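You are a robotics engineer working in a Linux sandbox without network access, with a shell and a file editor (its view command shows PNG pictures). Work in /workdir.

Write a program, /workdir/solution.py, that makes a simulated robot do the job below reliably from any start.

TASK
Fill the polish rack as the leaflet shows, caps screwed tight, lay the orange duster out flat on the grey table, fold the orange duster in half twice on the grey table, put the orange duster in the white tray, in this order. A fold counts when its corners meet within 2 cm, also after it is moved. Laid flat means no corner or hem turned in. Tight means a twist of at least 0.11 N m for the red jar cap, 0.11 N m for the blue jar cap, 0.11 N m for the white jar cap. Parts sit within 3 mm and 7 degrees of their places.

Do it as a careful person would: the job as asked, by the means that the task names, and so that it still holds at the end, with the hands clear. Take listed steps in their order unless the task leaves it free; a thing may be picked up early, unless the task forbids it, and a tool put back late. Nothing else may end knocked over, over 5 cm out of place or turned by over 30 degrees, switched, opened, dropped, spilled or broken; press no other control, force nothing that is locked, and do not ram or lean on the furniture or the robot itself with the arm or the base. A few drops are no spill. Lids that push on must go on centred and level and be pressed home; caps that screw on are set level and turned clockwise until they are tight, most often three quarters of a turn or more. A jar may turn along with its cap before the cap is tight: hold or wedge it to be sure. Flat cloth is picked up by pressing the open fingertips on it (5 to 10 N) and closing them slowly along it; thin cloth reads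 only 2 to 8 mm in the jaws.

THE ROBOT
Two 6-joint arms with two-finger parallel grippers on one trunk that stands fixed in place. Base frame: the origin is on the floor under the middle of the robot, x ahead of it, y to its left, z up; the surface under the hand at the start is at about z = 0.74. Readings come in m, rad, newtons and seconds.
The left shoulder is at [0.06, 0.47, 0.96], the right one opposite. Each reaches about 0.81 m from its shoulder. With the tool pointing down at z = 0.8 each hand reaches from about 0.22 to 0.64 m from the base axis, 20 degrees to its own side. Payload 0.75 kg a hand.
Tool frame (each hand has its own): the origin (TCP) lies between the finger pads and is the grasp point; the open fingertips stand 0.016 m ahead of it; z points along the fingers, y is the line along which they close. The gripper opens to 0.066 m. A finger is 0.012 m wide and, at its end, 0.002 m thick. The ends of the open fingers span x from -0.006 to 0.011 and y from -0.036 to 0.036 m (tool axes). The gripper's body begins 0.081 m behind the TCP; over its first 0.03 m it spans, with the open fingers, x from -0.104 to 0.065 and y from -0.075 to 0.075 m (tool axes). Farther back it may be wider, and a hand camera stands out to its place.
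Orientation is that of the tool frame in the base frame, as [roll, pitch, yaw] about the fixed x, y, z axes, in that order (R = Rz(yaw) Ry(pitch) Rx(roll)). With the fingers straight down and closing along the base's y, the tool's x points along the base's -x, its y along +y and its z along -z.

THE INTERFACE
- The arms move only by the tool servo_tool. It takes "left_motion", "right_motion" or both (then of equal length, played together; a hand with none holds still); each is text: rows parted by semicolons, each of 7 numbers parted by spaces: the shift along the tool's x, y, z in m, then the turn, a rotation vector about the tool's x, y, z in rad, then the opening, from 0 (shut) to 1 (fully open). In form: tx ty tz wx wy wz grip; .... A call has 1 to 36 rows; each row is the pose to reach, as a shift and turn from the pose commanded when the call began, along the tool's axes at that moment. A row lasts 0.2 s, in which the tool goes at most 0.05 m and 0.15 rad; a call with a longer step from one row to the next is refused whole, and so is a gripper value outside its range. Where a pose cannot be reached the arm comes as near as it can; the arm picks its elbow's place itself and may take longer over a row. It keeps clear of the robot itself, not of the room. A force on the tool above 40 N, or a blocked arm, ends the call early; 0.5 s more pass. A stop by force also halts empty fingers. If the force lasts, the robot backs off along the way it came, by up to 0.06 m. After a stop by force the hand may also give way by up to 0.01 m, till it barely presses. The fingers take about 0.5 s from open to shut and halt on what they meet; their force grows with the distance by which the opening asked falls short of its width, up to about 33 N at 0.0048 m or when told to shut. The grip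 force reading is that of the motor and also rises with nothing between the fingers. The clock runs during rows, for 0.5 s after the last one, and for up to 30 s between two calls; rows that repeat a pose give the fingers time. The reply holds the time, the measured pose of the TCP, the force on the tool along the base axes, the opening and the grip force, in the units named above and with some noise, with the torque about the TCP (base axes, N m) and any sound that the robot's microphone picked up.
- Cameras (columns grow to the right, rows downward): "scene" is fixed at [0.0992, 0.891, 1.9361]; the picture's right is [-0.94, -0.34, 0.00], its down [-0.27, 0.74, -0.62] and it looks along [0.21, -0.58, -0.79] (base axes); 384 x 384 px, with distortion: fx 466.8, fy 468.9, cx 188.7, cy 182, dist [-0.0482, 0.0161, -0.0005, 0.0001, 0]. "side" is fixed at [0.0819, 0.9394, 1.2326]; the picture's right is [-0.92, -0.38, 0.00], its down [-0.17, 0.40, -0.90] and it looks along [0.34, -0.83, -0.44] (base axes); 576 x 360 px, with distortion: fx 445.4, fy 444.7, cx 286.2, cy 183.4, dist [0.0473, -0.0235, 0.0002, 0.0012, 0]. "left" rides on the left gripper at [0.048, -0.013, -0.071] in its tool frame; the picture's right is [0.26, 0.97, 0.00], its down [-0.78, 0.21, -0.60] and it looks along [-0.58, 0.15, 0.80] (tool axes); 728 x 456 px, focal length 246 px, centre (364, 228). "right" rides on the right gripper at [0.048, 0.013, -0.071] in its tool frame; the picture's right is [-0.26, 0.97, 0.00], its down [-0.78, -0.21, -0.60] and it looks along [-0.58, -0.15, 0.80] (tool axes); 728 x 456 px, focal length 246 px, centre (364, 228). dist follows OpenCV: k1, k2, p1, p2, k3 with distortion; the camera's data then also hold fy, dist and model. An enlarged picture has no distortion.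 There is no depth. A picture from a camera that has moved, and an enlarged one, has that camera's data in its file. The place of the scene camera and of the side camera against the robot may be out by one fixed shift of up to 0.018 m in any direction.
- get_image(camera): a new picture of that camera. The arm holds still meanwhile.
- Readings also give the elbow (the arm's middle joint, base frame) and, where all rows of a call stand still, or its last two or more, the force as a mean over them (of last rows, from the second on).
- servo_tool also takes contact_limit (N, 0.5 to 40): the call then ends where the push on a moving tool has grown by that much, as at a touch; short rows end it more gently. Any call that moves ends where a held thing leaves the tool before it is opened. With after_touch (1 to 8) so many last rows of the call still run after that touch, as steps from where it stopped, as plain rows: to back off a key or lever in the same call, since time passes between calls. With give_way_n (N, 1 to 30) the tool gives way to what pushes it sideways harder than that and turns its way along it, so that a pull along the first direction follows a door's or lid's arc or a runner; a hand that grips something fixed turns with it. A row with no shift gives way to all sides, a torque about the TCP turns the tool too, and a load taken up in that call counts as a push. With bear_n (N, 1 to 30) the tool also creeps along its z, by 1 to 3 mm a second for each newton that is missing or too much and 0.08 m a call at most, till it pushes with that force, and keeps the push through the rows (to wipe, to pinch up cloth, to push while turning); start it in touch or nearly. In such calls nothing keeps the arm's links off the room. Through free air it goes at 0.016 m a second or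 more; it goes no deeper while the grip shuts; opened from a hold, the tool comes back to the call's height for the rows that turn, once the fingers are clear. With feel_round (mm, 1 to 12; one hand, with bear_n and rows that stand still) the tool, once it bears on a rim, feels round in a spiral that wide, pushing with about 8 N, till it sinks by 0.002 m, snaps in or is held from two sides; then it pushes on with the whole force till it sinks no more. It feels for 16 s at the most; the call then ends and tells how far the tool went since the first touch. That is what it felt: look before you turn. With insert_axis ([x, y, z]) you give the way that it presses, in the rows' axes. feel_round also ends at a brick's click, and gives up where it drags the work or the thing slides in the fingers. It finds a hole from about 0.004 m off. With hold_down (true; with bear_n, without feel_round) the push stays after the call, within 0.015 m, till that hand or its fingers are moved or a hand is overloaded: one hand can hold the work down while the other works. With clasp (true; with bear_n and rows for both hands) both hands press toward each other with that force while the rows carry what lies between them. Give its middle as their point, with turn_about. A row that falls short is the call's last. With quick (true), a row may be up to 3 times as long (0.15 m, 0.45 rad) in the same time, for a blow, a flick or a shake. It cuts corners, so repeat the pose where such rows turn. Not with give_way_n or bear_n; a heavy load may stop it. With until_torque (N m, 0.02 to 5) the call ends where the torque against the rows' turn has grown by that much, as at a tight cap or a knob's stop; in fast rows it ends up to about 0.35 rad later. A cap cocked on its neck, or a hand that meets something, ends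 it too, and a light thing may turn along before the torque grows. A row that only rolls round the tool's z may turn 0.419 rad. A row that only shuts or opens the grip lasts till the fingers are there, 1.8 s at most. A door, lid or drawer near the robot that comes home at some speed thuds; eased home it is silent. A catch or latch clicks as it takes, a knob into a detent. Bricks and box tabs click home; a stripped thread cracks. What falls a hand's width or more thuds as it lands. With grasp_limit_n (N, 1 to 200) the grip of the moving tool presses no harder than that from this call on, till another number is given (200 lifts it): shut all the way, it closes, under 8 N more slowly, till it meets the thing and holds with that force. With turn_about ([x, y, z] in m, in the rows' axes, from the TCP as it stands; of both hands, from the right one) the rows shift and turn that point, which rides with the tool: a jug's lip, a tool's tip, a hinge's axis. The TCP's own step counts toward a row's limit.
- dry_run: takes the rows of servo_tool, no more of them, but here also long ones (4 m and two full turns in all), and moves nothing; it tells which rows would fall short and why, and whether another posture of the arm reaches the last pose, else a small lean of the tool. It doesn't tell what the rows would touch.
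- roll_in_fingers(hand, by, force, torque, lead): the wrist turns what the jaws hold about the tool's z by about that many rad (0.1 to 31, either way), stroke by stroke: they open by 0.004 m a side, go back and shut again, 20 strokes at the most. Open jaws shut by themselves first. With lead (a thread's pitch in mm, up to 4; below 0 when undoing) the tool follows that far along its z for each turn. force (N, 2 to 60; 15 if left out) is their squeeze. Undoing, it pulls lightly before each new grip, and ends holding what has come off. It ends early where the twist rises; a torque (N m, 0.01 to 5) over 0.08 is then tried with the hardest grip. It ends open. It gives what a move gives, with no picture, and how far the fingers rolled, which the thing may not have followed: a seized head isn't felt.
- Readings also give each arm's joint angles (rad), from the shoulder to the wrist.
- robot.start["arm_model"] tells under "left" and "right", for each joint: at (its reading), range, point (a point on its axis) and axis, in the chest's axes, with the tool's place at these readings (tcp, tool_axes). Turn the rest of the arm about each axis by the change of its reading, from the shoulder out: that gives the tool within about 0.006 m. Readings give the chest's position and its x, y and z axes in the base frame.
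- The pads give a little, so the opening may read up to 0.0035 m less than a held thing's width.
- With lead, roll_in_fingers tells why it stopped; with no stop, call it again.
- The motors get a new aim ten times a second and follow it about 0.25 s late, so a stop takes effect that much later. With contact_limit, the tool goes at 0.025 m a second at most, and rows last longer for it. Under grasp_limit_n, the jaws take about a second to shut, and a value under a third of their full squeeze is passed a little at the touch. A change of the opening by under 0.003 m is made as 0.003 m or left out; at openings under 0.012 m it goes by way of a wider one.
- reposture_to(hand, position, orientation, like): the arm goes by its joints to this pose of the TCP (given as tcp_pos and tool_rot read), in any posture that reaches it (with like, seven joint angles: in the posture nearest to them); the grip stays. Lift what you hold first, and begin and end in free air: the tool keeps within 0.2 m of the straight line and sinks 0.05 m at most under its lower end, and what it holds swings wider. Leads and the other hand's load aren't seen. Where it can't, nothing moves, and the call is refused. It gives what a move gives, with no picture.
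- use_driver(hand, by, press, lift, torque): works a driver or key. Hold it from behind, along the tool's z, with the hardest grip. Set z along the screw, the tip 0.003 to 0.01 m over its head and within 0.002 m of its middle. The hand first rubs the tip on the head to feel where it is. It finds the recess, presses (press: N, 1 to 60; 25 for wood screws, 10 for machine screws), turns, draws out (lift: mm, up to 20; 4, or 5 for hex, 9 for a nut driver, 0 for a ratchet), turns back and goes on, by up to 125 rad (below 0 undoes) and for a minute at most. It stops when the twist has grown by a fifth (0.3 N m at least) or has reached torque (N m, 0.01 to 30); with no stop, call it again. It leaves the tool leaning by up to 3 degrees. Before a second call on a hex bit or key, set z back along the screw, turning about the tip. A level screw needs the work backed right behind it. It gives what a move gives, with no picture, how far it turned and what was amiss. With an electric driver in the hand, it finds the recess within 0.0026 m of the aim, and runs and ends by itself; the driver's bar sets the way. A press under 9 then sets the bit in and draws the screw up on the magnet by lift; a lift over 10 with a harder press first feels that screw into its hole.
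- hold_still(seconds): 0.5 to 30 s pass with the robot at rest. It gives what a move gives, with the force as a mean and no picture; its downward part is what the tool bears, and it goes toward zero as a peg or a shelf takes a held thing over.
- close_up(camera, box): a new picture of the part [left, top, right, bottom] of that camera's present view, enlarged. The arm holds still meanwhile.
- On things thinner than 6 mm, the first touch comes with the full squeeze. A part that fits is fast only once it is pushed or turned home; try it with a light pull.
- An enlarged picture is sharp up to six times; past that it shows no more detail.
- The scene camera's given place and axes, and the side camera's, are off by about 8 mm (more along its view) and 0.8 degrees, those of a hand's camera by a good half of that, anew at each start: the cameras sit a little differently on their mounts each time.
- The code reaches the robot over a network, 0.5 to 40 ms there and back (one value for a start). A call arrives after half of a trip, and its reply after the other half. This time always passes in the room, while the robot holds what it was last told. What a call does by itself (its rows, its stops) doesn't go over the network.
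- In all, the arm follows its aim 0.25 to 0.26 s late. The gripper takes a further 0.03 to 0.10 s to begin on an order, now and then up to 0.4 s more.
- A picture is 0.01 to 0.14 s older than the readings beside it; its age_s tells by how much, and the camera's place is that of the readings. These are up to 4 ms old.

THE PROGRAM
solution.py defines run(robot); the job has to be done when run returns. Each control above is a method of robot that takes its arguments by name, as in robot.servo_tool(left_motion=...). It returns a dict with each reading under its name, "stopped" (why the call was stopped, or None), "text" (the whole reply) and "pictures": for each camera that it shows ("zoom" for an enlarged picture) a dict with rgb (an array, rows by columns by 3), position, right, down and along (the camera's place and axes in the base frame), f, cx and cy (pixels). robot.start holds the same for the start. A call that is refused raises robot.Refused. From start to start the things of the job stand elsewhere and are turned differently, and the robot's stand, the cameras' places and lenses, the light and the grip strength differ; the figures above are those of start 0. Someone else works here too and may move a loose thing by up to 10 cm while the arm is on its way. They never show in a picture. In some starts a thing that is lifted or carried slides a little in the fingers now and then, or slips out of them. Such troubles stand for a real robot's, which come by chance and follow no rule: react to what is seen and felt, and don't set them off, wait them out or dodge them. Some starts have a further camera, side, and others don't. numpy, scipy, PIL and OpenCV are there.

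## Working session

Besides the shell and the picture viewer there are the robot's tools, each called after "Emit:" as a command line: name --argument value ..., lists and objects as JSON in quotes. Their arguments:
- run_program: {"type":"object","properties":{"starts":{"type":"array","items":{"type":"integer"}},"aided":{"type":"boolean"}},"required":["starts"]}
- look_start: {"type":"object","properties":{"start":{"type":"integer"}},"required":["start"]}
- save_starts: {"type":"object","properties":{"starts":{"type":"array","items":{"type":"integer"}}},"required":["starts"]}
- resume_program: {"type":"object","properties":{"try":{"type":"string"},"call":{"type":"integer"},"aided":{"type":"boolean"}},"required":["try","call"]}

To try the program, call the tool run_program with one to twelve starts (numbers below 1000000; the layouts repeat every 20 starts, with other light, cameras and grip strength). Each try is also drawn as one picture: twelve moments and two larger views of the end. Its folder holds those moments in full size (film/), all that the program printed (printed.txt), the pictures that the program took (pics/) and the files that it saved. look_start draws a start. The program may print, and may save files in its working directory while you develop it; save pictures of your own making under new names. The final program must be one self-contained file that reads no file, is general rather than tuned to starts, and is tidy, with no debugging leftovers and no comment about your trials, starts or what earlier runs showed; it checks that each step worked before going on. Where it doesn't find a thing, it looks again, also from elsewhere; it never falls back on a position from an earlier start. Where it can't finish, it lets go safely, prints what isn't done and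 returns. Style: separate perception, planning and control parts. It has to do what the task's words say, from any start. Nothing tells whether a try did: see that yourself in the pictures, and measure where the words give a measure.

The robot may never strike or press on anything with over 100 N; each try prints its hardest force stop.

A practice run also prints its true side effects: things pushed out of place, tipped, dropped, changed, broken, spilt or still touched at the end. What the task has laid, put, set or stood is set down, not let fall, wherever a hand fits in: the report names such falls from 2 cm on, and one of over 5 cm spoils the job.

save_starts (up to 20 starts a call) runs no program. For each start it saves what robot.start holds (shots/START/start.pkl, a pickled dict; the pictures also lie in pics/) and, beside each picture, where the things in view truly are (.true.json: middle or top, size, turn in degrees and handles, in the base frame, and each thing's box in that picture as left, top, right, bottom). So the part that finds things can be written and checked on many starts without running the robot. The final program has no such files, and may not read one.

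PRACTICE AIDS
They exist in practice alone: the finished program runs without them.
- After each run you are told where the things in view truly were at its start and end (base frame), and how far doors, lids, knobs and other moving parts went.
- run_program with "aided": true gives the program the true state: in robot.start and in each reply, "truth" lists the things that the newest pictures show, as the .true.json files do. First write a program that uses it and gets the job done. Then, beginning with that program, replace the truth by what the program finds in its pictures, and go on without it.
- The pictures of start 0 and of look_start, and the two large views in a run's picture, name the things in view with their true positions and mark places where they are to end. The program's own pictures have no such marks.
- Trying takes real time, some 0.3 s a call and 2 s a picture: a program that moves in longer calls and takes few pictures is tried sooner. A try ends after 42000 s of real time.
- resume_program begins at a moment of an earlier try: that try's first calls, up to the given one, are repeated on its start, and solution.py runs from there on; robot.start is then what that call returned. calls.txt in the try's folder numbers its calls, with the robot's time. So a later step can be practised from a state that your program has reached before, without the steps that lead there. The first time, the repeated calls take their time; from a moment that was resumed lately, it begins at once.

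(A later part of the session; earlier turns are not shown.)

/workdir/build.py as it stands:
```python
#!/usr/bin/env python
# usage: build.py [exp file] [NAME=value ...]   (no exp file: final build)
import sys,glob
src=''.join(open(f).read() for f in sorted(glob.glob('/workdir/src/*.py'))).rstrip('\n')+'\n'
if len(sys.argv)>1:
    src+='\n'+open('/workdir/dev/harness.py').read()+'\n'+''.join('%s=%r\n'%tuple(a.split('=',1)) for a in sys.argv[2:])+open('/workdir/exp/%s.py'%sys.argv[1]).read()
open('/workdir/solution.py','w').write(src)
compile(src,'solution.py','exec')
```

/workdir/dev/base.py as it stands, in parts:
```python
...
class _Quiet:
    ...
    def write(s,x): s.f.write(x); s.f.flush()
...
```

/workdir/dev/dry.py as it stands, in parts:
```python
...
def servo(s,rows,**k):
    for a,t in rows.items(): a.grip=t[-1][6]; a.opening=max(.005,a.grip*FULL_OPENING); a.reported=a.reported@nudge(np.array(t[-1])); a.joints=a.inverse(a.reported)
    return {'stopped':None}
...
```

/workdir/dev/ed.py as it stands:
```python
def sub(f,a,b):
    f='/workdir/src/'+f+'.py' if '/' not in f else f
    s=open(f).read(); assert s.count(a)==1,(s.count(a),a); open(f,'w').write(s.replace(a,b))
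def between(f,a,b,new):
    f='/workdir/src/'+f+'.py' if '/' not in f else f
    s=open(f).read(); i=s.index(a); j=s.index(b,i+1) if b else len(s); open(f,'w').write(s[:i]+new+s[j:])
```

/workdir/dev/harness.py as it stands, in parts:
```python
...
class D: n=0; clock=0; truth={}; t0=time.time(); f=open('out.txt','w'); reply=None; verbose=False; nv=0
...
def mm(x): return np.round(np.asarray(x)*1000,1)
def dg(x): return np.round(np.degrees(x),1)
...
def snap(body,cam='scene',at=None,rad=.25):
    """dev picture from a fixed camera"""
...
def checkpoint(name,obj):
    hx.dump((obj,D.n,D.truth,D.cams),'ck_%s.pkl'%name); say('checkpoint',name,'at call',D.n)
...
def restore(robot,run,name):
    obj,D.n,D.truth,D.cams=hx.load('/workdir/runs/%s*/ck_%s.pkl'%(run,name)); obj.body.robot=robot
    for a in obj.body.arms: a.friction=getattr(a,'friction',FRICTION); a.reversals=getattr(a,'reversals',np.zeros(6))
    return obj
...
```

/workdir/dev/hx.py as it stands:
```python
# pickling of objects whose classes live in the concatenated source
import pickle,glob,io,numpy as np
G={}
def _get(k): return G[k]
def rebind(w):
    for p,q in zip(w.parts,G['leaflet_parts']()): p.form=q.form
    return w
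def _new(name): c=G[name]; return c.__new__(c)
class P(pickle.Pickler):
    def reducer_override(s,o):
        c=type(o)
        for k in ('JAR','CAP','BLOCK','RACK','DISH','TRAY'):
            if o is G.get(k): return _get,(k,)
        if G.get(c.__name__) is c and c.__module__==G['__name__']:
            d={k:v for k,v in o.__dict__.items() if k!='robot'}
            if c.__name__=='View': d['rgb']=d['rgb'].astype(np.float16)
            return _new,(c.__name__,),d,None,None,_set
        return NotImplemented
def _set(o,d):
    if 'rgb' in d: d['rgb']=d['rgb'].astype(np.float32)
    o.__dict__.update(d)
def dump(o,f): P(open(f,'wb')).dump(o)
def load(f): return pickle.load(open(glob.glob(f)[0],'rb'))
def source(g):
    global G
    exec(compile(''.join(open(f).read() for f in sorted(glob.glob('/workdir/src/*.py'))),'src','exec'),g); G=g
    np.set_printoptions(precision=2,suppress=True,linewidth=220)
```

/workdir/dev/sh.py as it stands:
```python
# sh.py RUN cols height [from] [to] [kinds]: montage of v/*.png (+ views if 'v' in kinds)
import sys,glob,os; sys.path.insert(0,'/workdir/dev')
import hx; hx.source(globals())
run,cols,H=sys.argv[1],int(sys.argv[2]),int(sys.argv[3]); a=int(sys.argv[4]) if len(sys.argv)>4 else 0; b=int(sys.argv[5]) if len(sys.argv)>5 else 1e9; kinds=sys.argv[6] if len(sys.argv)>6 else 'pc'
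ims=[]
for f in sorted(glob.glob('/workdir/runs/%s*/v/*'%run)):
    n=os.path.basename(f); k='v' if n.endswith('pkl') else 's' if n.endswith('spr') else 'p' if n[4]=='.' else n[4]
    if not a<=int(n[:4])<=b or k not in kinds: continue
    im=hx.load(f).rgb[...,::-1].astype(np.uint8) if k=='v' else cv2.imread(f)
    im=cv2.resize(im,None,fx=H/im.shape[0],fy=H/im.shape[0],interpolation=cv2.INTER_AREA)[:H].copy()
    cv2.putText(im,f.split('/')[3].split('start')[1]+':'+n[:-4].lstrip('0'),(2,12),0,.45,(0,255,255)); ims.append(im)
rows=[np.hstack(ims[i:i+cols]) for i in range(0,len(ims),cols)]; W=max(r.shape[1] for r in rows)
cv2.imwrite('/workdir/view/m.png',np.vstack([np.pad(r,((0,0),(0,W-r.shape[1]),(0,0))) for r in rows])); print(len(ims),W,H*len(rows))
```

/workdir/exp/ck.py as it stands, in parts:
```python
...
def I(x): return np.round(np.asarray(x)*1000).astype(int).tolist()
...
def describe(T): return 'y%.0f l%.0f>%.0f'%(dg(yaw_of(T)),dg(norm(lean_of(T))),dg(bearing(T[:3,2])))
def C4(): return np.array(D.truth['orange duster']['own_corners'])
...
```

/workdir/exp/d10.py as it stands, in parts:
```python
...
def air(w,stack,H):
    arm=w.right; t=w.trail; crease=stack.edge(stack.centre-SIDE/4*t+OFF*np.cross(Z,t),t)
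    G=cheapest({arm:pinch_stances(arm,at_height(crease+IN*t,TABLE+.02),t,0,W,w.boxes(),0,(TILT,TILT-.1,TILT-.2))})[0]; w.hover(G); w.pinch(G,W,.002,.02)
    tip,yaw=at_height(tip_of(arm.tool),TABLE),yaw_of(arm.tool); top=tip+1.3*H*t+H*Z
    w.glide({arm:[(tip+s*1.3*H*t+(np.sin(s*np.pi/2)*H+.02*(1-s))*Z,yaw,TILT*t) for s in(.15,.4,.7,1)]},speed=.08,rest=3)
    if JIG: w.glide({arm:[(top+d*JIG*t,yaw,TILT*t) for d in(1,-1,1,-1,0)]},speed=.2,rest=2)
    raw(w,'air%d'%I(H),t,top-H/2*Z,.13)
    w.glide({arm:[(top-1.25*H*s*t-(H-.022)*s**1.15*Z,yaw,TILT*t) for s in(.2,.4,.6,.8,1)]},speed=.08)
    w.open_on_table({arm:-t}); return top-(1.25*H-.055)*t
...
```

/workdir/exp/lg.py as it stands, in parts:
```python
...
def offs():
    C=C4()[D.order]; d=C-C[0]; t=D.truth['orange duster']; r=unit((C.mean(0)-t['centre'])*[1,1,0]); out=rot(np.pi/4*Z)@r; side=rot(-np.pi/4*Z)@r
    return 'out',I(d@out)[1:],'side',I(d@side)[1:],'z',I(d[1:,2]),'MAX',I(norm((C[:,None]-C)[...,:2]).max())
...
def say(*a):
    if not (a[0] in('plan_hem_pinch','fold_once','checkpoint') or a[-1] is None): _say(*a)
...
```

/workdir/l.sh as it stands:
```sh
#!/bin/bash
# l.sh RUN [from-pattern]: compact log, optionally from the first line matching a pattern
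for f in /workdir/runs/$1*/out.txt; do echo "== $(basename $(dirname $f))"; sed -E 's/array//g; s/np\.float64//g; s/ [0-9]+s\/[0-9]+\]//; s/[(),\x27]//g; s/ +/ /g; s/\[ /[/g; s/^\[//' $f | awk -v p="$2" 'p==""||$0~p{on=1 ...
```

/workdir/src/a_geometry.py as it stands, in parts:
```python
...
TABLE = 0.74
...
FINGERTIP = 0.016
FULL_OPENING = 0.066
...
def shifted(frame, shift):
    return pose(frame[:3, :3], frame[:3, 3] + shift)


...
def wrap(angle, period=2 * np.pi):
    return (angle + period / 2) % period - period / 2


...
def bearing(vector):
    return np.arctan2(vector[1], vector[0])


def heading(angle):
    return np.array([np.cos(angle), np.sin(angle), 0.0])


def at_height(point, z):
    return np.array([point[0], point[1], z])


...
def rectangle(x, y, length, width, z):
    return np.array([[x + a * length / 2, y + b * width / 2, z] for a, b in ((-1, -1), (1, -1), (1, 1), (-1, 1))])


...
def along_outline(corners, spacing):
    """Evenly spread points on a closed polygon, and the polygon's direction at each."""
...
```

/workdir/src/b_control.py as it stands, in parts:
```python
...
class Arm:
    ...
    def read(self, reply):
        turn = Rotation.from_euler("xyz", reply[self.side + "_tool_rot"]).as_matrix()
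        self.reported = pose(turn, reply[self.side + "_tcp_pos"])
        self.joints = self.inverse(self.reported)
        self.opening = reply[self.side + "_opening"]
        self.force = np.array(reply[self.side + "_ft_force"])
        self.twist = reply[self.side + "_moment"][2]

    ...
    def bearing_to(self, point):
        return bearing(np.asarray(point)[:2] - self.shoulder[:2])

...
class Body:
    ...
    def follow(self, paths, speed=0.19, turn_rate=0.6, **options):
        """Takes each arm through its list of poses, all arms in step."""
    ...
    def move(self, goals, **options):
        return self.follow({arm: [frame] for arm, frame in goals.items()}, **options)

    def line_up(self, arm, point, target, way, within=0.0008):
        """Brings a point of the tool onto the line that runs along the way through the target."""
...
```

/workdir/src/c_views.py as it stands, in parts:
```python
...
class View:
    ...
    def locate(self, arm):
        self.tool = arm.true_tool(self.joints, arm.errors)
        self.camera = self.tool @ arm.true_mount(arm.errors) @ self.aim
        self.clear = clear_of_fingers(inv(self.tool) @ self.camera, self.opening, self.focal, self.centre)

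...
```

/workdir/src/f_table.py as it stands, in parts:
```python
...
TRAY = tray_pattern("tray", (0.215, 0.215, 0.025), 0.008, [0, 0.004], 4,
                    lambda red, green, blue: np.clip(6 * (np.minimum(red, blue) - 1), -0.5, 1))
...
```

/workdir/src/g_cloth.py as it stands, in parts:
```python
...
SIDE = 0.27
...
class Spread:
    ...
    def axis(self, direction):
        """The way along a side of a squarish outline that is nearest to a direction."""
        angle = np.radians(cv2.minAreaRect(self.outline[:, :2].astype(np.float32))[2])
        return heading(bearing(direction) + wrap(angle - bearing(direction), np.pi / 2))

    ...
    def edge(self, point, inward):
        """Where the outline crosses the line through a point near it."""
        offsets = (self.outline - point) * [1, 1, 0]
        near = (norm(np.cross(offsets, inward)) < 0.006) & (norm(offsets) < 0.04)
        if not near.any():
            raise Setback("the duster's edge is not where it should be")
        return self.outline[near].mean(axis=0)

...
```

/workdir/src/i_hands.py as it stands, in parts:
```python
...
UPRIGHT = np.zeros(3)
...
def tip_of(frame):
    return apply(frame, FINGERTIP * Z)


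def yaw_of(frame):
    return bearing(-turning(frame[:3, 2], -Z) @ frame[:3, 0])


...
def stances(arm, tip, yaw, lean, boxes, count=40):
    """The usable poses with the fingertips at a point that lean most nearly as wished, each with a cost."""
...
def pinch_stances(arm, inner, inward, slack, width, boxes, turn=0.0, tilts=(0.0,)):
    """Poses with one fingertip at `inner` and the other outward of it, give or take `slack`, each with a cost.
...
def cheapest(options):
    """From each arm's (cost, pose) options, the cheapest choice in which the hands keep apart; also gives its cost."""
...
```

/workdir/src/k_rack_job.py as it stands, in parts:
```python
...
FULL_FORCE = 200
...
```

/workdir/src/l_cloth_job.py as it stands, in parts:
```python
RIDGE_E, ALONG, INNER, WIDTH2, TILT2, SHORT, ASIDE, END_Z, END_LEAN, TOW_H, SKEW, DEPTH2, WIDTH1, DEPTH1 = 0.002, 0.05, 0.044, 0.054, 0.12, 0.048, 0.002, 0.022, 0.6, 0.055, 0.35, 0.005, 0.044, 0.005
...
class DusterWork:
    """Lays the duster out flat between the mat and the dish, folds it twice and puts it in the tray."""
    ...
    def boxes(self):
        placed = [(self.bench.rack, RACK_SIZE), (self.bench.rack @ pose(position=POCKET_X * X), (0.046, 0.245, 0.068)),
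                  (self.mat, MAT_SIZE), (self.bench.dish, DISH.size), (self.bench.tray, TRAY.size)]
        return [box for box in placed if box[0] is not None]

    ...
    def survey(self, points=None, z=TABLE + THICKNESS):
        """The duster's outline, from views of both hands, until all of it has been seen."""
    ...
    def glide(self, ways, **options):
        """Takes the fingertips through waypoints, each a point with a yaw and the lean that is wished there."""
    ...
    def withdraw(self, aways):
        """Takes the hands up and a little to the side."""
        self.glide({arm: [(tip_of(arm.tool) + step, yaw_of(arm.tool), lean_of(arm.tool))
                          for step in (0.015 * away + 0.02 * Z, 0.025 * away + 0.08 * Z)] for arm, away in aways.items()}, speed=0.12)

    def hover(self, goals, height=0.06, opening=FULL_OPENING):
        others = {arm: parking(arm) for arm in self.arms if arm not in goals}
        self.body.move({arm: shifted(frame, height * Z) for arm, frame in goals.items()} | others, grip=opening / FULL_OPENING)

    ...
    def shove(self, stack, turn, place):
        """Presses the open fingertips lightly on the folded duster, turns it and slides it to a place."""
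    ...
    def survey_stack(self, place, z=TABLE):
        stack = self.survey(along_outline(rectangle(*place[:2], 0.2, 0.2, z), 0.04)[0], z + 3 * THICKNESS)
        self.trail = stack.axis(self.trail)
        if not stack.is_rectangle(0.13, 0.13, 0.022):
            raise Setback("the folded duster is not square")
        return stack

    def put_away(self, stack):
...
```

View /workdir/view/m.png

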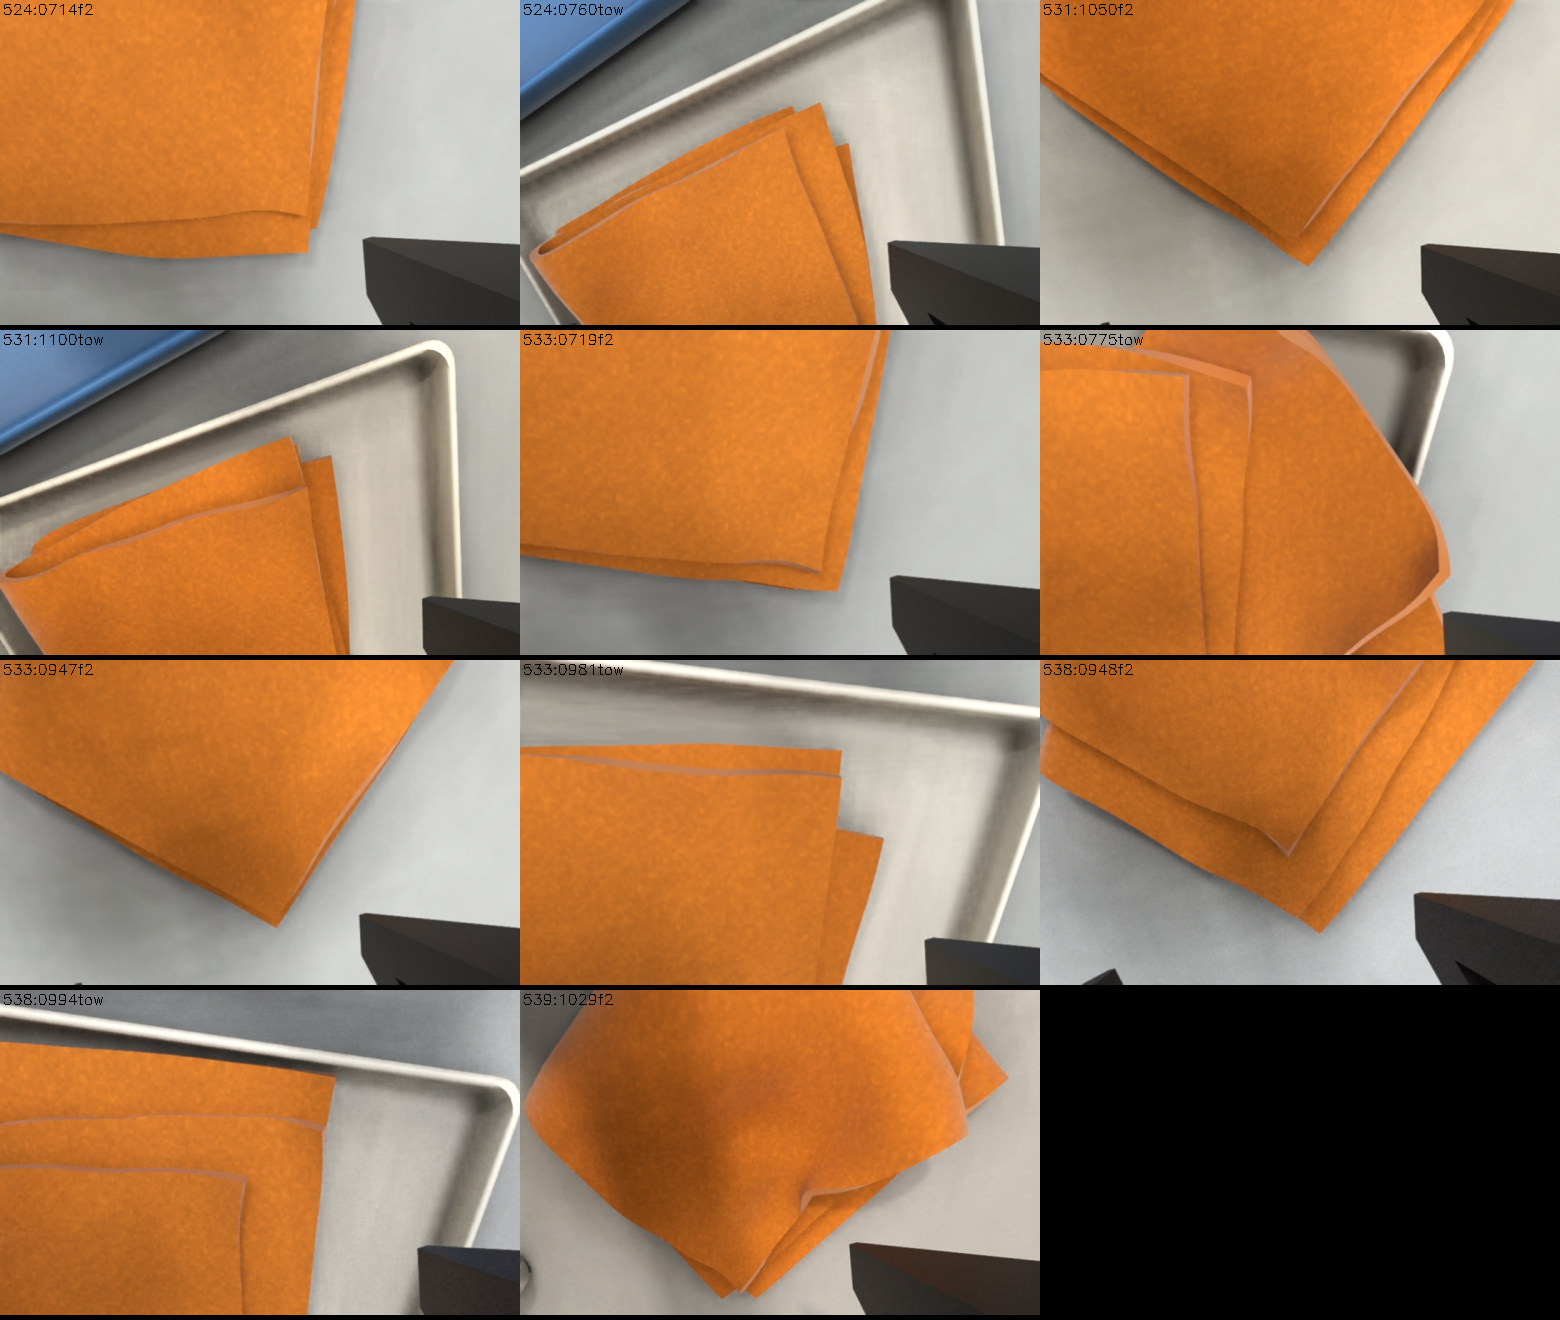

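```bash
cd /workdir && cat exp/u1.py | cut -c1-240; ls runs/094_start432/*.pkl runs/099_start432/*.pkl; cat src/f_table.py src/j_job.py src/h_plan.py src/m_run.py
```

```text
exec(open('/workdir/exp/lg.py').read())
def main(robot):
    w=restore(robot,'094_start432',{199:'f2',181:'f1'}[int(AT)]); D.stage='spread'
    sp=w.survey(); w.shake_open(sp)
    for k in range(3):
        sp=w.survey()
        if w.lies_ready(sp): break
        plan=plan_hem_pinch(w.arms,sp,w.boxes())
        if not plan: break
        w.lay_by_hem(*plan)
    else: w.survey()
watch('check_hold',lambda r,w,A,*a:[float(mm(x.opening)) for x in A],DusterWork)
runs/094_start432/ck_f1.pkl
runs/094_start432/ck_f2.pkl
# ======================================================================================
# Perception: the dish, the tray and the free part of the table
# ======================================================================================

def tray_pattern(name, size, radius, insets, turns, likeness):
    bend = [radius * heading(angle) for angle in np.linspace(0, 2 * np.pi, 16, endpoint=False) + np.pi / 16]
    rims = [np.array([point + np.sign(point) * [size[0] / 2 - radius - inset, size[1] / 2 - radius - inset, 0] + size[2] * Z
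                      for point in bend]) for inset in insets]
    return Pattern(name, size, Shape([], rims, 0.003), along_outline(rectangle(0, 0, *size), sum(size[:2]) / 3)[0], turns, likeness)


DISH = tray_pattern("dish", (0.21, 0.24, 0.03), 0.016, [0.0021], 2, lambda red, green, blue: np.clip(4 * (blue - red) / (blue + red), 0, 1))
TRAY = tray_pattern("tray", (0.215, 0.215, 0.025), 0.008, [0, 0.004], 4,
                    lambda red, green, blue: np.clip(6 * (np.minimum(red, blue) - 1), -0.5, 1))


def find_tray(view, pattern, place, reach):
    """The pose of the dish or the tray within reach of a place, or None."""
    floor = np.vstack([along_outline(pattern.box(-inset)[:4], 0.01)[0] for inset in (0.02, 0.035, 0.05)]) + 0.004 * Z
    for guess in pattern.guesses(view, at_height(place, TABLE), reach):
        fit = fit_shape([view], pattern.shape, guess, (0.008, 0.005, 0.003), (0.03, 0.03, 1e-4, 1e-4, 1e-4, 0.2))
        points = apply(fit.frame, floor)
        colours, white = view.colours(points[view.sees(points)]), view.white()
        colours = colours[orangeness(colours, white) < 0] / white + 0.03
        if fit.visible > 0.6 and fit.matched > 0.2 and len(colours) > 30 and np.median(pattern.likeness(*colours.T)) > 0.4:
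            return fit.frame
    return None


def bare_run(view, start, direction):
    """How far bare table stretches from a point, as the median over some lines side by side; None if out of sight."""
    steps = np.arange(0, 0.45, 0.002)
    lines = start + steps[:, None] * direction + np.linspace(-0.04, 0.04, 9)[:, None, None] * np.cross(Z, direction)
    seen = view.sees(lines)
    ends = np.argmin(seen & np.all(np.abs(view.tints(lines)) < [0.12, 0.12, 0.45], axis=-1), axis=1)
    sure = seen[np.arange(len(ends)), np.minimum(ends + 3, len(steps) - 1)] & (ends > 0)
    return np.median(steps[ends[sure]]) if sure.sum() > 3 else None


# ======================================================================================
# The job
# ======================================================================================

class Bench:
    """Knows where the rack, the dish and the tray stand, and calibrates the arms on them."""

    def __init__(self, body):
        self.body = body
        self.rack = self.dish = self.tray = None

    def view_of(self, arm, points, side=None):
        """A picture of the points from one hand, with the other one out of the way."""
        goals = {arm: vantage(arm, points, side)}
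        for other in set(self.body.arms) - {arm}:
            if min(norm(other.tool[:3, 3] - place) for place in (goals[arm][:3, 3], np.mean(points, axis=0))) < 0.38:
                goals[other] = parking(other)
        self.body.move(goals, grip=1, rest=1)
        return self.body.look(arm)

    def search_rack(self, arm):
        for y, lean in ((0.35, 0.45), (0.35, 0.2), (0.15, 0.45), (0.55, 0.45), (0.35, 0.7), (-0.05, 0.6)):
            self.body.move({arm: pose(downward(0, lean), [0.36, y, TABLE + 0.28])}, grip=1, rest=2)
            guess = RACK.guesses(self.body.look(arm), [0.5, y, MAT], 0.28)[0]
            rack = RACK.spot(self.body.look(arm, apply(guess, RACK_OUTLINE), 0.04), guess)
            if rack is not None:
                self.rack = rack_pose(*rack[:2, 3], bearing(rack[:3, 0]))
                return
        raise Setback("the rack was not found")

    def locate(self, pattern, place):
        """Finds the dish or the tray near a place, or else farther off, and measures it from over its middle."""
        for shift in ([0, 0, 0], [0, 0.15, 0], [0, -0.15, 0], [-0.12, 0, 0], [0.1, 0, 0]):
            centre = at_height(place, TABLE) + shift
            frame = find_tray(self.view_of(self.body.right, centre + pattern.box(0.05)), pattern, centre, 0.22)
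            if frame is not None:
                frame = find_tray(self.view_of(self.body.right, apply(frame, pattern.box(0.015))), pattern, frame[:3, 3], 0.11)
            if frame is not None:
                return frame
        raise Setback(f"the {pattern.name} was not found")

    def sight(self, arm, pattern, frames, free, sightings):
        """Views a pattern from many postures; tells whether one set of the arm's errors explains nearly all views."""
        misfit, earlier = [], len(sightings)
        for tool in calibration_poses(arm, pattern, frames[pattern], 10 if pattern is RACK else 7):
            if arm.reaches(tool, 0):
                self.body.move({arm: tool}, rest=3)
                view = self.body.look(arm, apply(frames[pattern], pattern.marks), 0.025 if len(sightings) > 2 else 0.06)
                frame = pattern.spot(view, frames[pattern])
                if frame is not None:
                    sightings.append((view, pattern, view.project(apply(frame, pattern.marks))))
                    misfit = calibrate(arm, sightings, frames, free)
        return len(sightings) - earlier >= (7 if pattern is RACK else 4) and np.sort(misfit)[-2] < 1.5

    def prepare_left(self):
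        left, right = self.body.arms
        self.body.move({right: parking(right)})
        for _ in range(3):
            self.search_rack(left)
            frames = {RACK: self.rack}
            if self.sight(left, RACK, frames, RACK, []):
                self.rack = frames[RACK]
                return
        raise Setback("the left arm could not be calibrated")

    def prepare_right(self):
        """The rack ties the right arm to the left one, and the dish gives it its height over the table."""
        left, right = self.body.arms
        for _ in range(3):
            self.body.move({left: parking(left)})
            frames, sightings = {RACK: self.rack}, []
            if self.sight(right, RACK, frames, None, sightings):
                frames[DISH] = self.locate(DISH, right.shoulder + [0.35, 0.17, 0])
                if self.sight(right, DISH, frames, DISH, sightings):
                    self.dish = frames[DISH]
                    self.body.move({right: parking(right)})
                    return
            self.body.move({right: parking(right)})
            self.search_rack(left)
        raise Setback("the right arm could not be calibrated")


# ======================================================================================
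# Planning
# ======================================================================================

SIGHT_LINE = unit(np.array([-0.23, 0.0, 1.0]))


def parking(arm):
    """Where a hand waits, high up and to its own side."""
    place = arm.shoulder + [0.22, -0.06 * arm.sense, 0.1]
    return pose(downward(arm.bearing_to(place)), place)


def looking_at(arm, target, turn, distance):
    """The tool pose of this orientation whose camera has the target in clear view past the fingers."""
    eye = arm.true_mount(arm.errors)[:3, 3]
    return pose(turn, target - turn @ (eye + SIGHT_LINE * distance))


def sight_test(arm):
    """A function that tells which points the camera would see from a tool pose, past the open fingers."""
    mount = arm.true_mount(arm.errors)
    clear = cv2.erode(clear_of_fingers(mount, FULL_OPENING), np.ones((21, 21)))

    def in_sight(frame, points):
        columns, rows = np.clip(pinhole(frame @ mount, points), 0, PICTURE - 1).astype(int).T
        return clear[rows, columns] > 0

    return in_sight


def vantage(arm, points, side=None):
    """A pose from which the camera sees the points, from near by and steeply above, or from the given side."""
    centre, in_sight, options = np.mean(points, axis=0), sight_test(arm), []
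    home = arm.bearing_to(centre)
    for lean, swing, roll, distance in itertools.product(np.arange(-0.3, 0.8, 0.12), (-0.8, 0, 0.8),
                                                         np.linspace(-1.6, 1.6, 9), (0.17, 0.22, 0.28, 0.35, 0.42)):
        frame = looking_at(arm, centre, downward(home + roll, lean, home + swing), distance)
        if frame[2, 3] > TABLE + 0.11 and frame[0, 3] > 0.2 and arm.reaches(frame):
            rays = unit(apply(frame, arm.mount[:3, 3]) - points)
            steepness = rays[:, 2] if side is None else np.maximum(rays @ unit(Z + 0.6 * side), 0)
            options.append((np.mean(in_sight(frame, points) * steepness ** 1.5) - 0.4 * distance - 0.02 * abs(roll), frame))
    if not options:
        raise Setback(f"the {arm.side} hand cannot get a view of {np.round(centre, 2)}")
    return max(options, key=lambda option: option[0])[1]


def calibration_poses(arm, pattern, frame, count):
    """Poses that see the pattern and differ as much as possible in every joint."""
    centre, in_sight, options = frame[:3, 3], sight_test(arm), []
    marks = apply(frame, pattern.shape.edges(Z)[0][::12])
    steepest = 0.45 if norm(centre - arm.shoulder) < 0.7 else 0.8
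    low, high = ([0.22, -0.55], [centre[0], 0.15]) if pattern is RACK else ([centre[0] - 0.08, -0.1], [centre[0] + 0.15, 0.15])
    draws = np.random.default_rng(0).uniform([*low, 0.14, -1.7, 0, -np.pi], [*high, 0.42, 1.7, steepest, np.pi], (12000, 6))
    for x, y, height, roll, lean, toward in draws:
        place = np.array([x, centre[1] + y, TABLE + height])
        tool = pose(downward(arm.bearing_to(place) + roll, lean, toward), place)
        if angle_between(place - centre, Z) < 1.0 and in_sight(tool, marks).mean() > 0.85 and arm.reaches(tool, 0.1):
            joints = arm.solve(tool)
            if abs(joints[3]) < 0.9 and 0.4 < joints[4] < 1.9:
                options.append((tool, joints * [2, 1.5, 1, 1.5, 1, 1], norm(place - centre) + 0.08))
    if len(options) < count:
        raise Setback(f"the {arm.side} hand cannot get the {pattern.name} into view")
    nearest = min(distance for _, _, distance in options)
    postures = np.array([posture for _, posture, _ in options])
    merit = np.array([(nearest / distance) ** 0.7 for _, _, distance in options])
    chosen = [int(np.argmin(norm(postures - postures.mean(axis=0))))]
    while len(chosen) < count:
        chosen.append(int(np.argmax(merit * norm(postures[:, None] - postures[chosen]).min(axis=1))))
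    tour = chosen[:1]
    while len(tour) < count:
        tour.append(min(set(chosen) - set(tour), key=lambda k: norm(postures[k] - postures[tour[-1]])))
    return [options[k][0] for k in tour]



def run(robot):
    bench = Bench(Body(robot))
    rack_work, duster_done = None, False
    try:
        bench.prepare_left()
        bench.prepare_right()
        rack_work = RackWork(bench)
        rack_work.fill()
        DusterWork(bench).finish()
        duster_done = True
    except Setback as setback:
        print(f"Stopping, as {setback}.")
    with contextlib.suppress(Setback):
        bench.body.move({arm: parking(arm) for arm in bench.body.arms}, grip=1)
    seated = [part.name for part in rack_work.seated] if rack_work else []
    undone = [f"the {part.name} is not in the rack" for part in leaflet_parts() if part.name not in seated]
    undone += [] if duster_done else ["the duster is not folded and put away"]
    print("Not done: " + "; ".join(undone) + "." if undone else "The rack is filled and the folded duster is in the tray.")ls: cannot access 'runs/099_start432/*.pkl': No such file or directory
```

```bash
cd /workdir && cat > exp/j1.py <<'E'
exec(open('/workdir/exp/lg.py').read())
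def peek(w,tag):
    snap(w.body,'scene',C4().mean(0),.13); say(tag,offs(),float(mm(w.right.opening)))
def jog(w,stack,da,db):
    arm,tray=w.right,w.bench.tray; t=w.trail; o=np.cross(Z,t)
    T=heading(bearing(t)+wrap(bearing(tray[:3,0])-bearing(t),np.pi/2)); O=np.cross(Z,T)
    c1=np.median([stack.edge(stack.centre-.067*t+k*o,t)@t for k in (-.02,0,.02,.04)]); c2=np.median([stack.edge(stack.centre-.067*o+k*t,o)@o for k in (-.02,0,.02,.04)])
    start=(c1+.09)*t+(c2+.09)*o+(TABLE+.015)*Z
    end=at_height(tray[:3,3]+(.1035-da+.09)*T+(.1035-db+.09)*O,TABLE+.015); turn=wrap(bearing(T)-bearing(t)); yaw=bearing(t+o); yaw+=np.pi*(abs(wrap(yaw-arm.bearing_to(end)))>np.pi/2)
    say('jog',I(end-start),round(dg(turn)),'ext',I((stack.outline@t).max()-c1),I((stack.outline@o).max()-c2))
    way=[(start+s*(end-start),yaw+min(1,2*s)*turn,UPRIGHT) for s in np.linspace(0,1,5)]
    goals=cheapest({arm:stances(arm,*way[0],[],1)})[0]
    w.hover(goals,.05,.03); w.body.move({arm:shifted(goals[arm],.013*Z)},speed=.08,rest=1); w.body.move(goals,speed=.03,rest=1,pressing=True)
    w.body.follow({arm:[stances(arm,*p,[],1)[0][1] for p in way[1:]]},speed=.04,pressing=True,rest=1); say('miss',I(tip_of(arm.tool)-end)); peek(w,'pressed')
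    w.body.move({arm:shifted(arm.tool,.08*Z)},speed=.06)
    before=w.bench.tray; w.bench.tray=w.bench.locate(TRAY,tray[:3,3]); say('tray moved',I((w.bench.tray-before)[:2,3]))
    return w.survey(along_outline(rectangle(*tray[:2,3],.2,.2,TABLE),.04)[0],TABLE+.016)
def main(robot):
    w=restore(robot,'094_start432','f2'); D.stage='f2'; D.order=getattr(w,'order',None) or np.argsort(C4()[:,2])
    w.trail=X; stack=w.survey_stack(C4().mean(0)-[.06,.06,0])
    p=DusterWork.pinch; ch=DusterWork.check_hold; op=DusterWork.open_on_table
    DusterWork.pinch=lambda w,*a:(peek(w,'before'),p(w,*a),peek(w,'pinched'))
    DusterWork.open_on_table=lambda w,*a:(peek(w,'laid'),op(w,*a),peek(w,'opened'))
    try: w.put_away(stack)
    except Setback as e: say(e)
    w.order=D.order; checkpoint('in',w)
    stack=w.survey(along_outline(rectangle(*w.bench.tray[:2,3],.2,.2,TABLE),.04)[0],TABLE+.016)
    for d in (.13,.122,.114):
        w.trail=stack.axis(w.trail); stack=jog(w,stack,d,d)
E
./build.py j1
```

```text
(no output)
```

Emit:
resume_program --try "094_start432" --call 199 --aided true

```text
start 432: the program ran to its end; ended at 642 s after 97 calls; force stops 0; side effects: none; picture: runs/101_start432/film.png
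truly, at the start (base frame, m): coarse compound jar middle [0.435, 0.298, 0.773], turned -90.0 degrees; fine compound jar middle [0.435, 0.236, 0.773], turned -90.0 degrees; finish compound jar middle [0.308, 0.334, 0.77], turned 165.0 degrees; rough sanding block middle [0.4, 0.143, 0.774], turned -90.0 degrees; smooth sanding block middle [0.317, 0.408, 0.768], turned -57.0 degrees; red jar cap middle [0.365, 0.236, 0.753], turned 90.0 degrees; blue jar cap middle [0.379, 0.411, 0.751], turned -79.0 degrees; white jar cap middle [0.365, 0.298, 0.753], turned 90.0 degrees; orange duster middle [0.384, -0.404, 0.764], its own corners [[0.398, -0.385, 0.747], [0.457, -0.465, 0.75], [0.434, -0.369, 0.789], [0.293, -0.292, 0.782]], 31% lying open; grey table top [0.598, -0.055, 0.74], turned -90.0 degrees; linen tray top [0.657, -0.419, 0.744], turned -97.0 degrees; hard rubber board middle [0.46, 0.255, 0.743], turned -90.0 degrees; beech polish rack middle [0.53, 0.255, 0.759], turned -90.0 degrees
truly, at the end (base frame, m): coarse compound jar middle [0.435, 0.298, 0.773], turned -90.0 degrees; fine compound jar middle [0.435, 0.236, 0.773], turned -90.0 degrees; finish compound jar middle [0.308, 0.334, 0.77], turned 165.0 degrees; rough sanding block middle [0.4, 0.143, 0.774], turned -90.0 degrees; smooth sanding block middle [0.317, 0.408, 0.768], turned -57.0 degrees; red jar cap middle [0.365, 0.236, 0.753], turned 90.0 degrees; blue jar cap middle [0.379, 0.411, 0.751], turned -79.0 degrees; white jar cap middle [0.365, 0.298, 0.753], turned 90.0 degrees; orange duster middle [0.589, -0.33, 0.756], its own corners [[0.54, -0.262, 0.747], [0.531, -0.268, 0.747], [0.525, -0.261, 0.772], [0.532, -0.274, 0.775]], 25% lying open; grey table top [0.598, -0.055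, 0.74], turned -90.0 degrees; linen tray top [0.627, -0.369, 0.744], turned -93.0 degrees; white tray middle [0.627, -0.369, 0.752], turned -93.0 degrees; blue dish middle [0.41, -0.411, 0.755], turned -91.0 degrees; polish leaflet middle [0.825, -0.055, 0.873], turned -90.0 degrees
```

```bash
cd /workdir && ./l.sh 101 | cut -c1-200; python dev/sh.py 101 6 260
```

```text
== 101_start432
203 survey f2 a0.262 [137 131 142 123 187 189] out [10 12 -3] side [-2 4 -2] z [5 13 19] MAX 16
219 slide tray [-4 21] miss [-4 1]
229 survey shove a0.266 [142 125 130 137 189 188] out [9 12 -3] side [-1 2 -4] z [5 12 19] MAX 16
231 before out [9 12 -3] side [-1 2 -4] z [5 12 19] MAX 16 66.0
235 pinch [6.5]
236 pinched out [9 12 -2] side [-1 2 -9] z [5 12 20] MAX 18 6.5
239 laid out [10 16 2] side [-6 -8 -21] z [0 17 21] MAX 21 6.5
239 end [y-6 l41>78 28 6.5]
242 opened out [10 17 3] side [-5 -8 -21] z [0 16 21] MAX 21 35.4
250 survey tow a0.268 [147 121 125 140 188 188] out [10 17 3] side [-5 -8 -21] z [0 16 21] MAX 21
254 survey tow a0.268 [146 122 126 138 188 187] out [10 17 3] side [-5 -8 -21] z [0 16 21] MAX 21
254 jog [-13 55 0] -3 ext 141 144
258 miss [3 -5 5]
259 pressed out [9 16 3] side [-6 -2 -15] z [0 25 26] MAX 18 29.9
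264 tray moved [-2 2]
268 survey tow a0.263 [140 124 136 135 191 186] out [10 17 5] side [-6 0 -13] z [0 23 27] MAX 18
268 jog [-13 17 0] 0 ext 138 143
272 miss [4 -2 5]
273 pressed out [9 16 5] side [-7 -1 -14] z [0 25 29] MAX 17 29.9
278 tray moved [-10 10]
282 survey tow a0.263 [136 122 135 137 188 186] out [10 16 7] side [-6 0 -13] z [0 25 27] MAX 16
282 jog [-21 22 0] 1 ext 139 142
286 miss [4 -4 5]
287 pressed out [10 15 5] side [-7 0 -12] z [0 25 28] MAX 16 29.9
292 tray moved [-16 16]
296 survey tow a0.262 [136 123 133 137 187 186] out [9 15 7] side [-6 0 -12] z [0 25 28] MAX 15
14 1562 780
```

View /workdir/view/m.png

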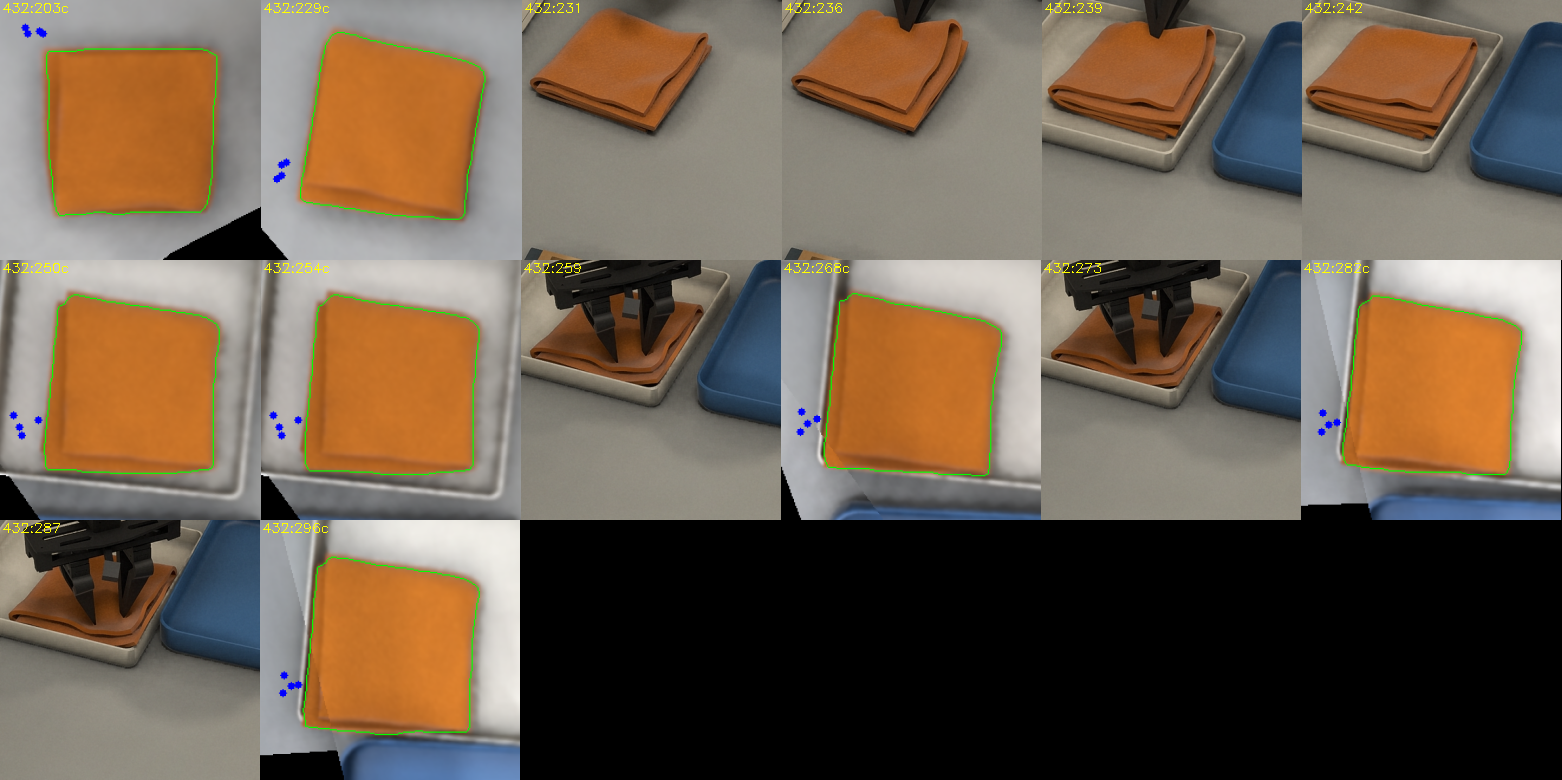

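```bash
cd /workdir && ls runs/101_start432/*.pkl; cat > exp/j2.py <<'E'
TH,LIN,UZ,DEP,ENDL,SPINE=.75,.025,.014,.003,.75,1
exec(open('/workdir/exp/lg.py').read())
def peek(w,tag):
    snap(w.body,'scene',tip_of(w.right.tool)+.04*w.trail,.12); say(tag,offs(),float(mm(w.right.opening)),'F',w.right.force)
def scoop(w,stack):
    arm,t=w.right,w.trail; crease=at_height(stack.edge(stack.centre-SIDE/4*t,t),TABLE); c,s=np.cos(TH),np.sin(TH)
    def tip(reach,gap,z=0): return crease+(reach+gap/2*c)*t+(z+gap/2*s)*Z
    W=.056; frame=cheapest({arm:pinch_stances(arm,tip(-.008,W)+W/2*t,t,0,W,w.boxes(),0,(TH,))})[0][arm]; say(describe(frame))
    w.hover({arm:frame},.05,W); w.body.move({arm:shifted(frame,.012*Z)},speed=.08,rest=1); w.body.line_up(arm,FINGERTIP*Z,tip_of(frame),-Z,.0015)
    low=shifted(frame,-DEP*Z); w.body.move({arm:low},speed=.04,rest=1,pressing=True); say('low',I(tip_of(arm.tool)-tip_of(frame)))
    g=UZ/s; steps=[(tip(r,gap)-tip(-.008,W),gap) for r,gap in zip(np.linspace(-.008,LIN,8)[1:],np.linspace(W,g,8)[1:])]
    steps+=[(steps[-1][0]+(g-.009)/2*(c*t+s*Z),0)]*3
    rows=[[*(low[:3,:3].T@d),0,0,0,gap/FULL_OPENING] for d,gap in steps]
    w.body.servo({arm:rows[:7]+rows[6:7]},grasp_limit_n=FULL_FORCE); peek(w,'skimmed')
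    d=np.array(rows[-1])-np.array(rows[6]); w.body.servo({arm:[[*d[:6],0]]*3}); peek(w,'pinched')
def tow(w,stack):
    arm,tray=w.right,w.bench.tray; scoop(w,stack)
    tip,yaw=at_height(tip_of(arm.tool),TABLE),yaw_of(arm.tool); ahead=heading(wrap(bearing(tray[:3,0]),np.pi/2)); back=np.cross(Z,ahead)
    lane,turn=at_height(tray[:3,3]-.015*ahead,TABLE),wrap(bearing(back)-bearing(w.trail))
    steps=[(.107,TOW_H),(.05,TOW_H),(0.,TOW_H-.008),(-.04,.035),(-.06,.022)]
    way=[(lane+y*back+z*Z,yaw+turn,(TH if y>-.03 else ENDL)*back) for y,z in steps if y<(tip-lane)@back]
    w.glide({arm:[(tip+.04*Z,yaw,TH*w.trail),*way[:1]]},speed=.08); peek(w,'lifted'); w.glide({arm:way[1:]},speed=.08); peek(w,'laid')
    w.body.move({arm:shifted(arm.tool,.01*Z)},speed=.02,grip=.04/FULL_OPENING,rest=2); w.withdraw({arm:-back}); peek(w,'opened')
def main(robot):
    w=restore(robot,'101_start432','staged229'); D.stage='tow'; D.order=w.order; stack=w.sp
    if SPINE==2:
        w.shove(stack,-np.pi/2,stack.centre); stack=w.survey_stack(stack.centre); say(offs())
    tow(w,stack)
E
./build.py j2
```

```text
runs/101_start432/ck_in.pkl
runs/101_start432/ck_stack203.pkl
runs/101_start432/ck_staged229.pkl
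```

Emit:
resume_program --try "101_start432" --call 229 --aided true

```text
start 432: the program ran to its end; ended at 563 s after 14 calls; force stops 0; side effects: none; picture: runs/102_start432/film.png
truly, at the start (base frame, m): coarse compound jar middle [0.435, 0.298, 0.773], turned -90.0 degrees; fine compound jar middle [0.435, 0.236, 0.773], turned -90.0 degrees; finish compound jar middle [0.308, 0.334, 0.77], turned 165.0 degrees; rough sanding block middle [0.4, 0.143, 0.774], turned -90.0 degrees; smooth sanding block middle [0.317, 0.408, 0.768], turned -57.0 degrees; red jar cap middle [0.365, 0.236, 0.753], turned 90.0 degrees; blue jar cap middle [0.379, 0.411, 0.751], turned -79.0 degrees; white jar cap middle [0.365, 0.298, 0.753], turned 90.0 degrees; orange duster middle [0.384, -0.404, 0.764], its own corners [[0.398, -0.385, 0.747], [0.457, -0.465, 0.75], [0.434, -0.369, 0.789], [0.293, -0.292, 0.782]], 31% lying open; grey table top [0.598, -0.055, 0.74], turned -90.0 degrees; linen tray top [0.657, -0.419, 0.744], turned -97.0 degrees; hard rubber board middle [0.46, 0.255, 0.743], turned -90.0 degrees; beech polish rack middle [0.53, 0.255, 0.759], turned -90.0 degrees
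truly, at the end (base frame, m): coarse compound jar middle [0.435, 0.298, 0.773], turned -90.0 degrees; fine compound jar middle [0.435, 0.236, 0.773], turned -90.0 degrees; finish compound jar middle [0.308, 0.334, 0.77], turned 165.0 degrees; rough sanding block middle [0.4, 0.143, 0.774], turned -90.0 degrees; smooth sanding block middle [0.317, 0.408, 0.768], turned -57.0 degrees; red jar cap middle [0.365, 0.236, 0.753], turned 90.0 degrees; blue jar cap middle [0.379, 0.411, 0.751], turned -79.0 degrees; white jar cap middle [0.365, 0.298, 0.753], turned 90.0 degrees; orange duster middle [0.632, -0.408, 0.756], its own corners [[0.582, -0.329, 0.747], [0.572, -0.339, 0.75], [0.568, -0.338, 0.759], [0.588, -0.339, 0.767]], 27% lying open; grey table top [0.598, -0.055, 0.74], turned -90.0 degrees; linen tray top [0.65, -0.399, 0.744], turned -96.0 degrees; white tray middle [0.65, -0.399, 0.752], turned -96.0 degrees; blue dish middle [0.411, -0.412, 0.755], turned -91.0 degrees
```

```bash
cd /workdir && ./l.sh 102 | cut -c1-200; python dev/sh.py 102 3 330
```

```text
== 102_start432
229 y-9 l43>81
232 low [1 1 3]
234 skimmed out [9 12 -3] side [-1 3 -3] z [5 12 19] MAX 17 20.4 F [-11.3 -6.5 10.3]
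236 pinched out [9 12 -3] side [-1 3 -3] z [5 12 19] MAX 17 8.2 F [-7.8 -4. 8. ]
238 lifted out [9 12 -4] side [0 2 -1] z [5 11 18] MAX 16 7.8 F [-17. -1.2 2. ]
240 laid out [8 12 -7] side [-11 -11 -9] z [3 12 21] MAX 19 7.5 F [16.8 -1.9 -3.3]
243 opened out [9 13 -7] side [-11 -11 -9] z [3 12 20] MAX 20 39.4 F [0.3 0.3 -4.2]
5 990 660
```

View /workdir/view/m.png

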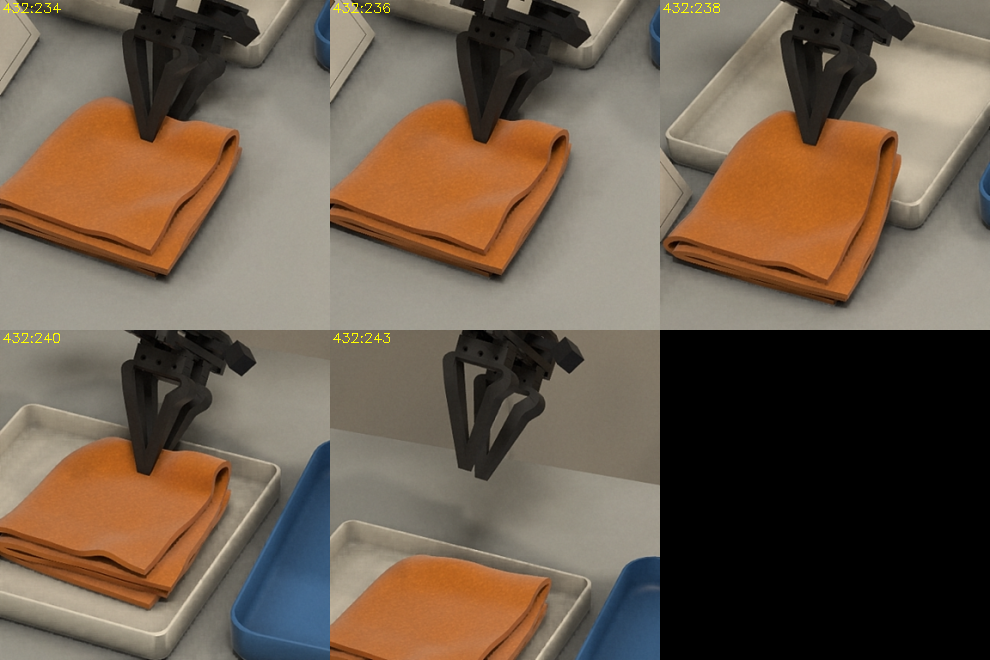

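```bash
cd /workdir && python - <<'E'
exec(open('dev/ed.py').read())
s=open('exp/j2.py').read()
s=s.replace("TH,LIN,UZ,DEP,ENDL,SPINE=.75,.025,.014,.003,.75,1","TH,LIN,UZ,DEP,ENDL,SPINE,HIGH,OFF=.75,.025,.014,.003,.75,1,1,0")
s=s.replace("stack.centre-SIDE/4*t,t)","stack.centre-SIDE/4*t+OFF*np.cross(Z,t),t)").replace("-.015*ahead,TABLE)","-(.015*(not HIGH)+OFF)*ahead,TABLE)")
s=s.replace("    way=[(lane","    if HIGH: steps=[((tip-lane)@back-.02,.1),(.1,.145),(.035,.145),(.015,.115),(-.01,.085),(-.035,.05),(-.055,.022)]\n    way=[(lane")
s=s.replace("*way[:1]]},speed=.08); peek(w,'lifted'); w.glide({arm:way[1:]}","*way[:1+2*int(HIGH)]]},speed=.08); peek(w,'lifted'); w.glide({arm:way[1+2*int(HIGH):]}")
s=s.replace("; peek(w,'skimmed')","")
open('exp/j2.py','w').write(s)
E
./build.py j2 P=OFF=0.01
```

```text
(no output)
```

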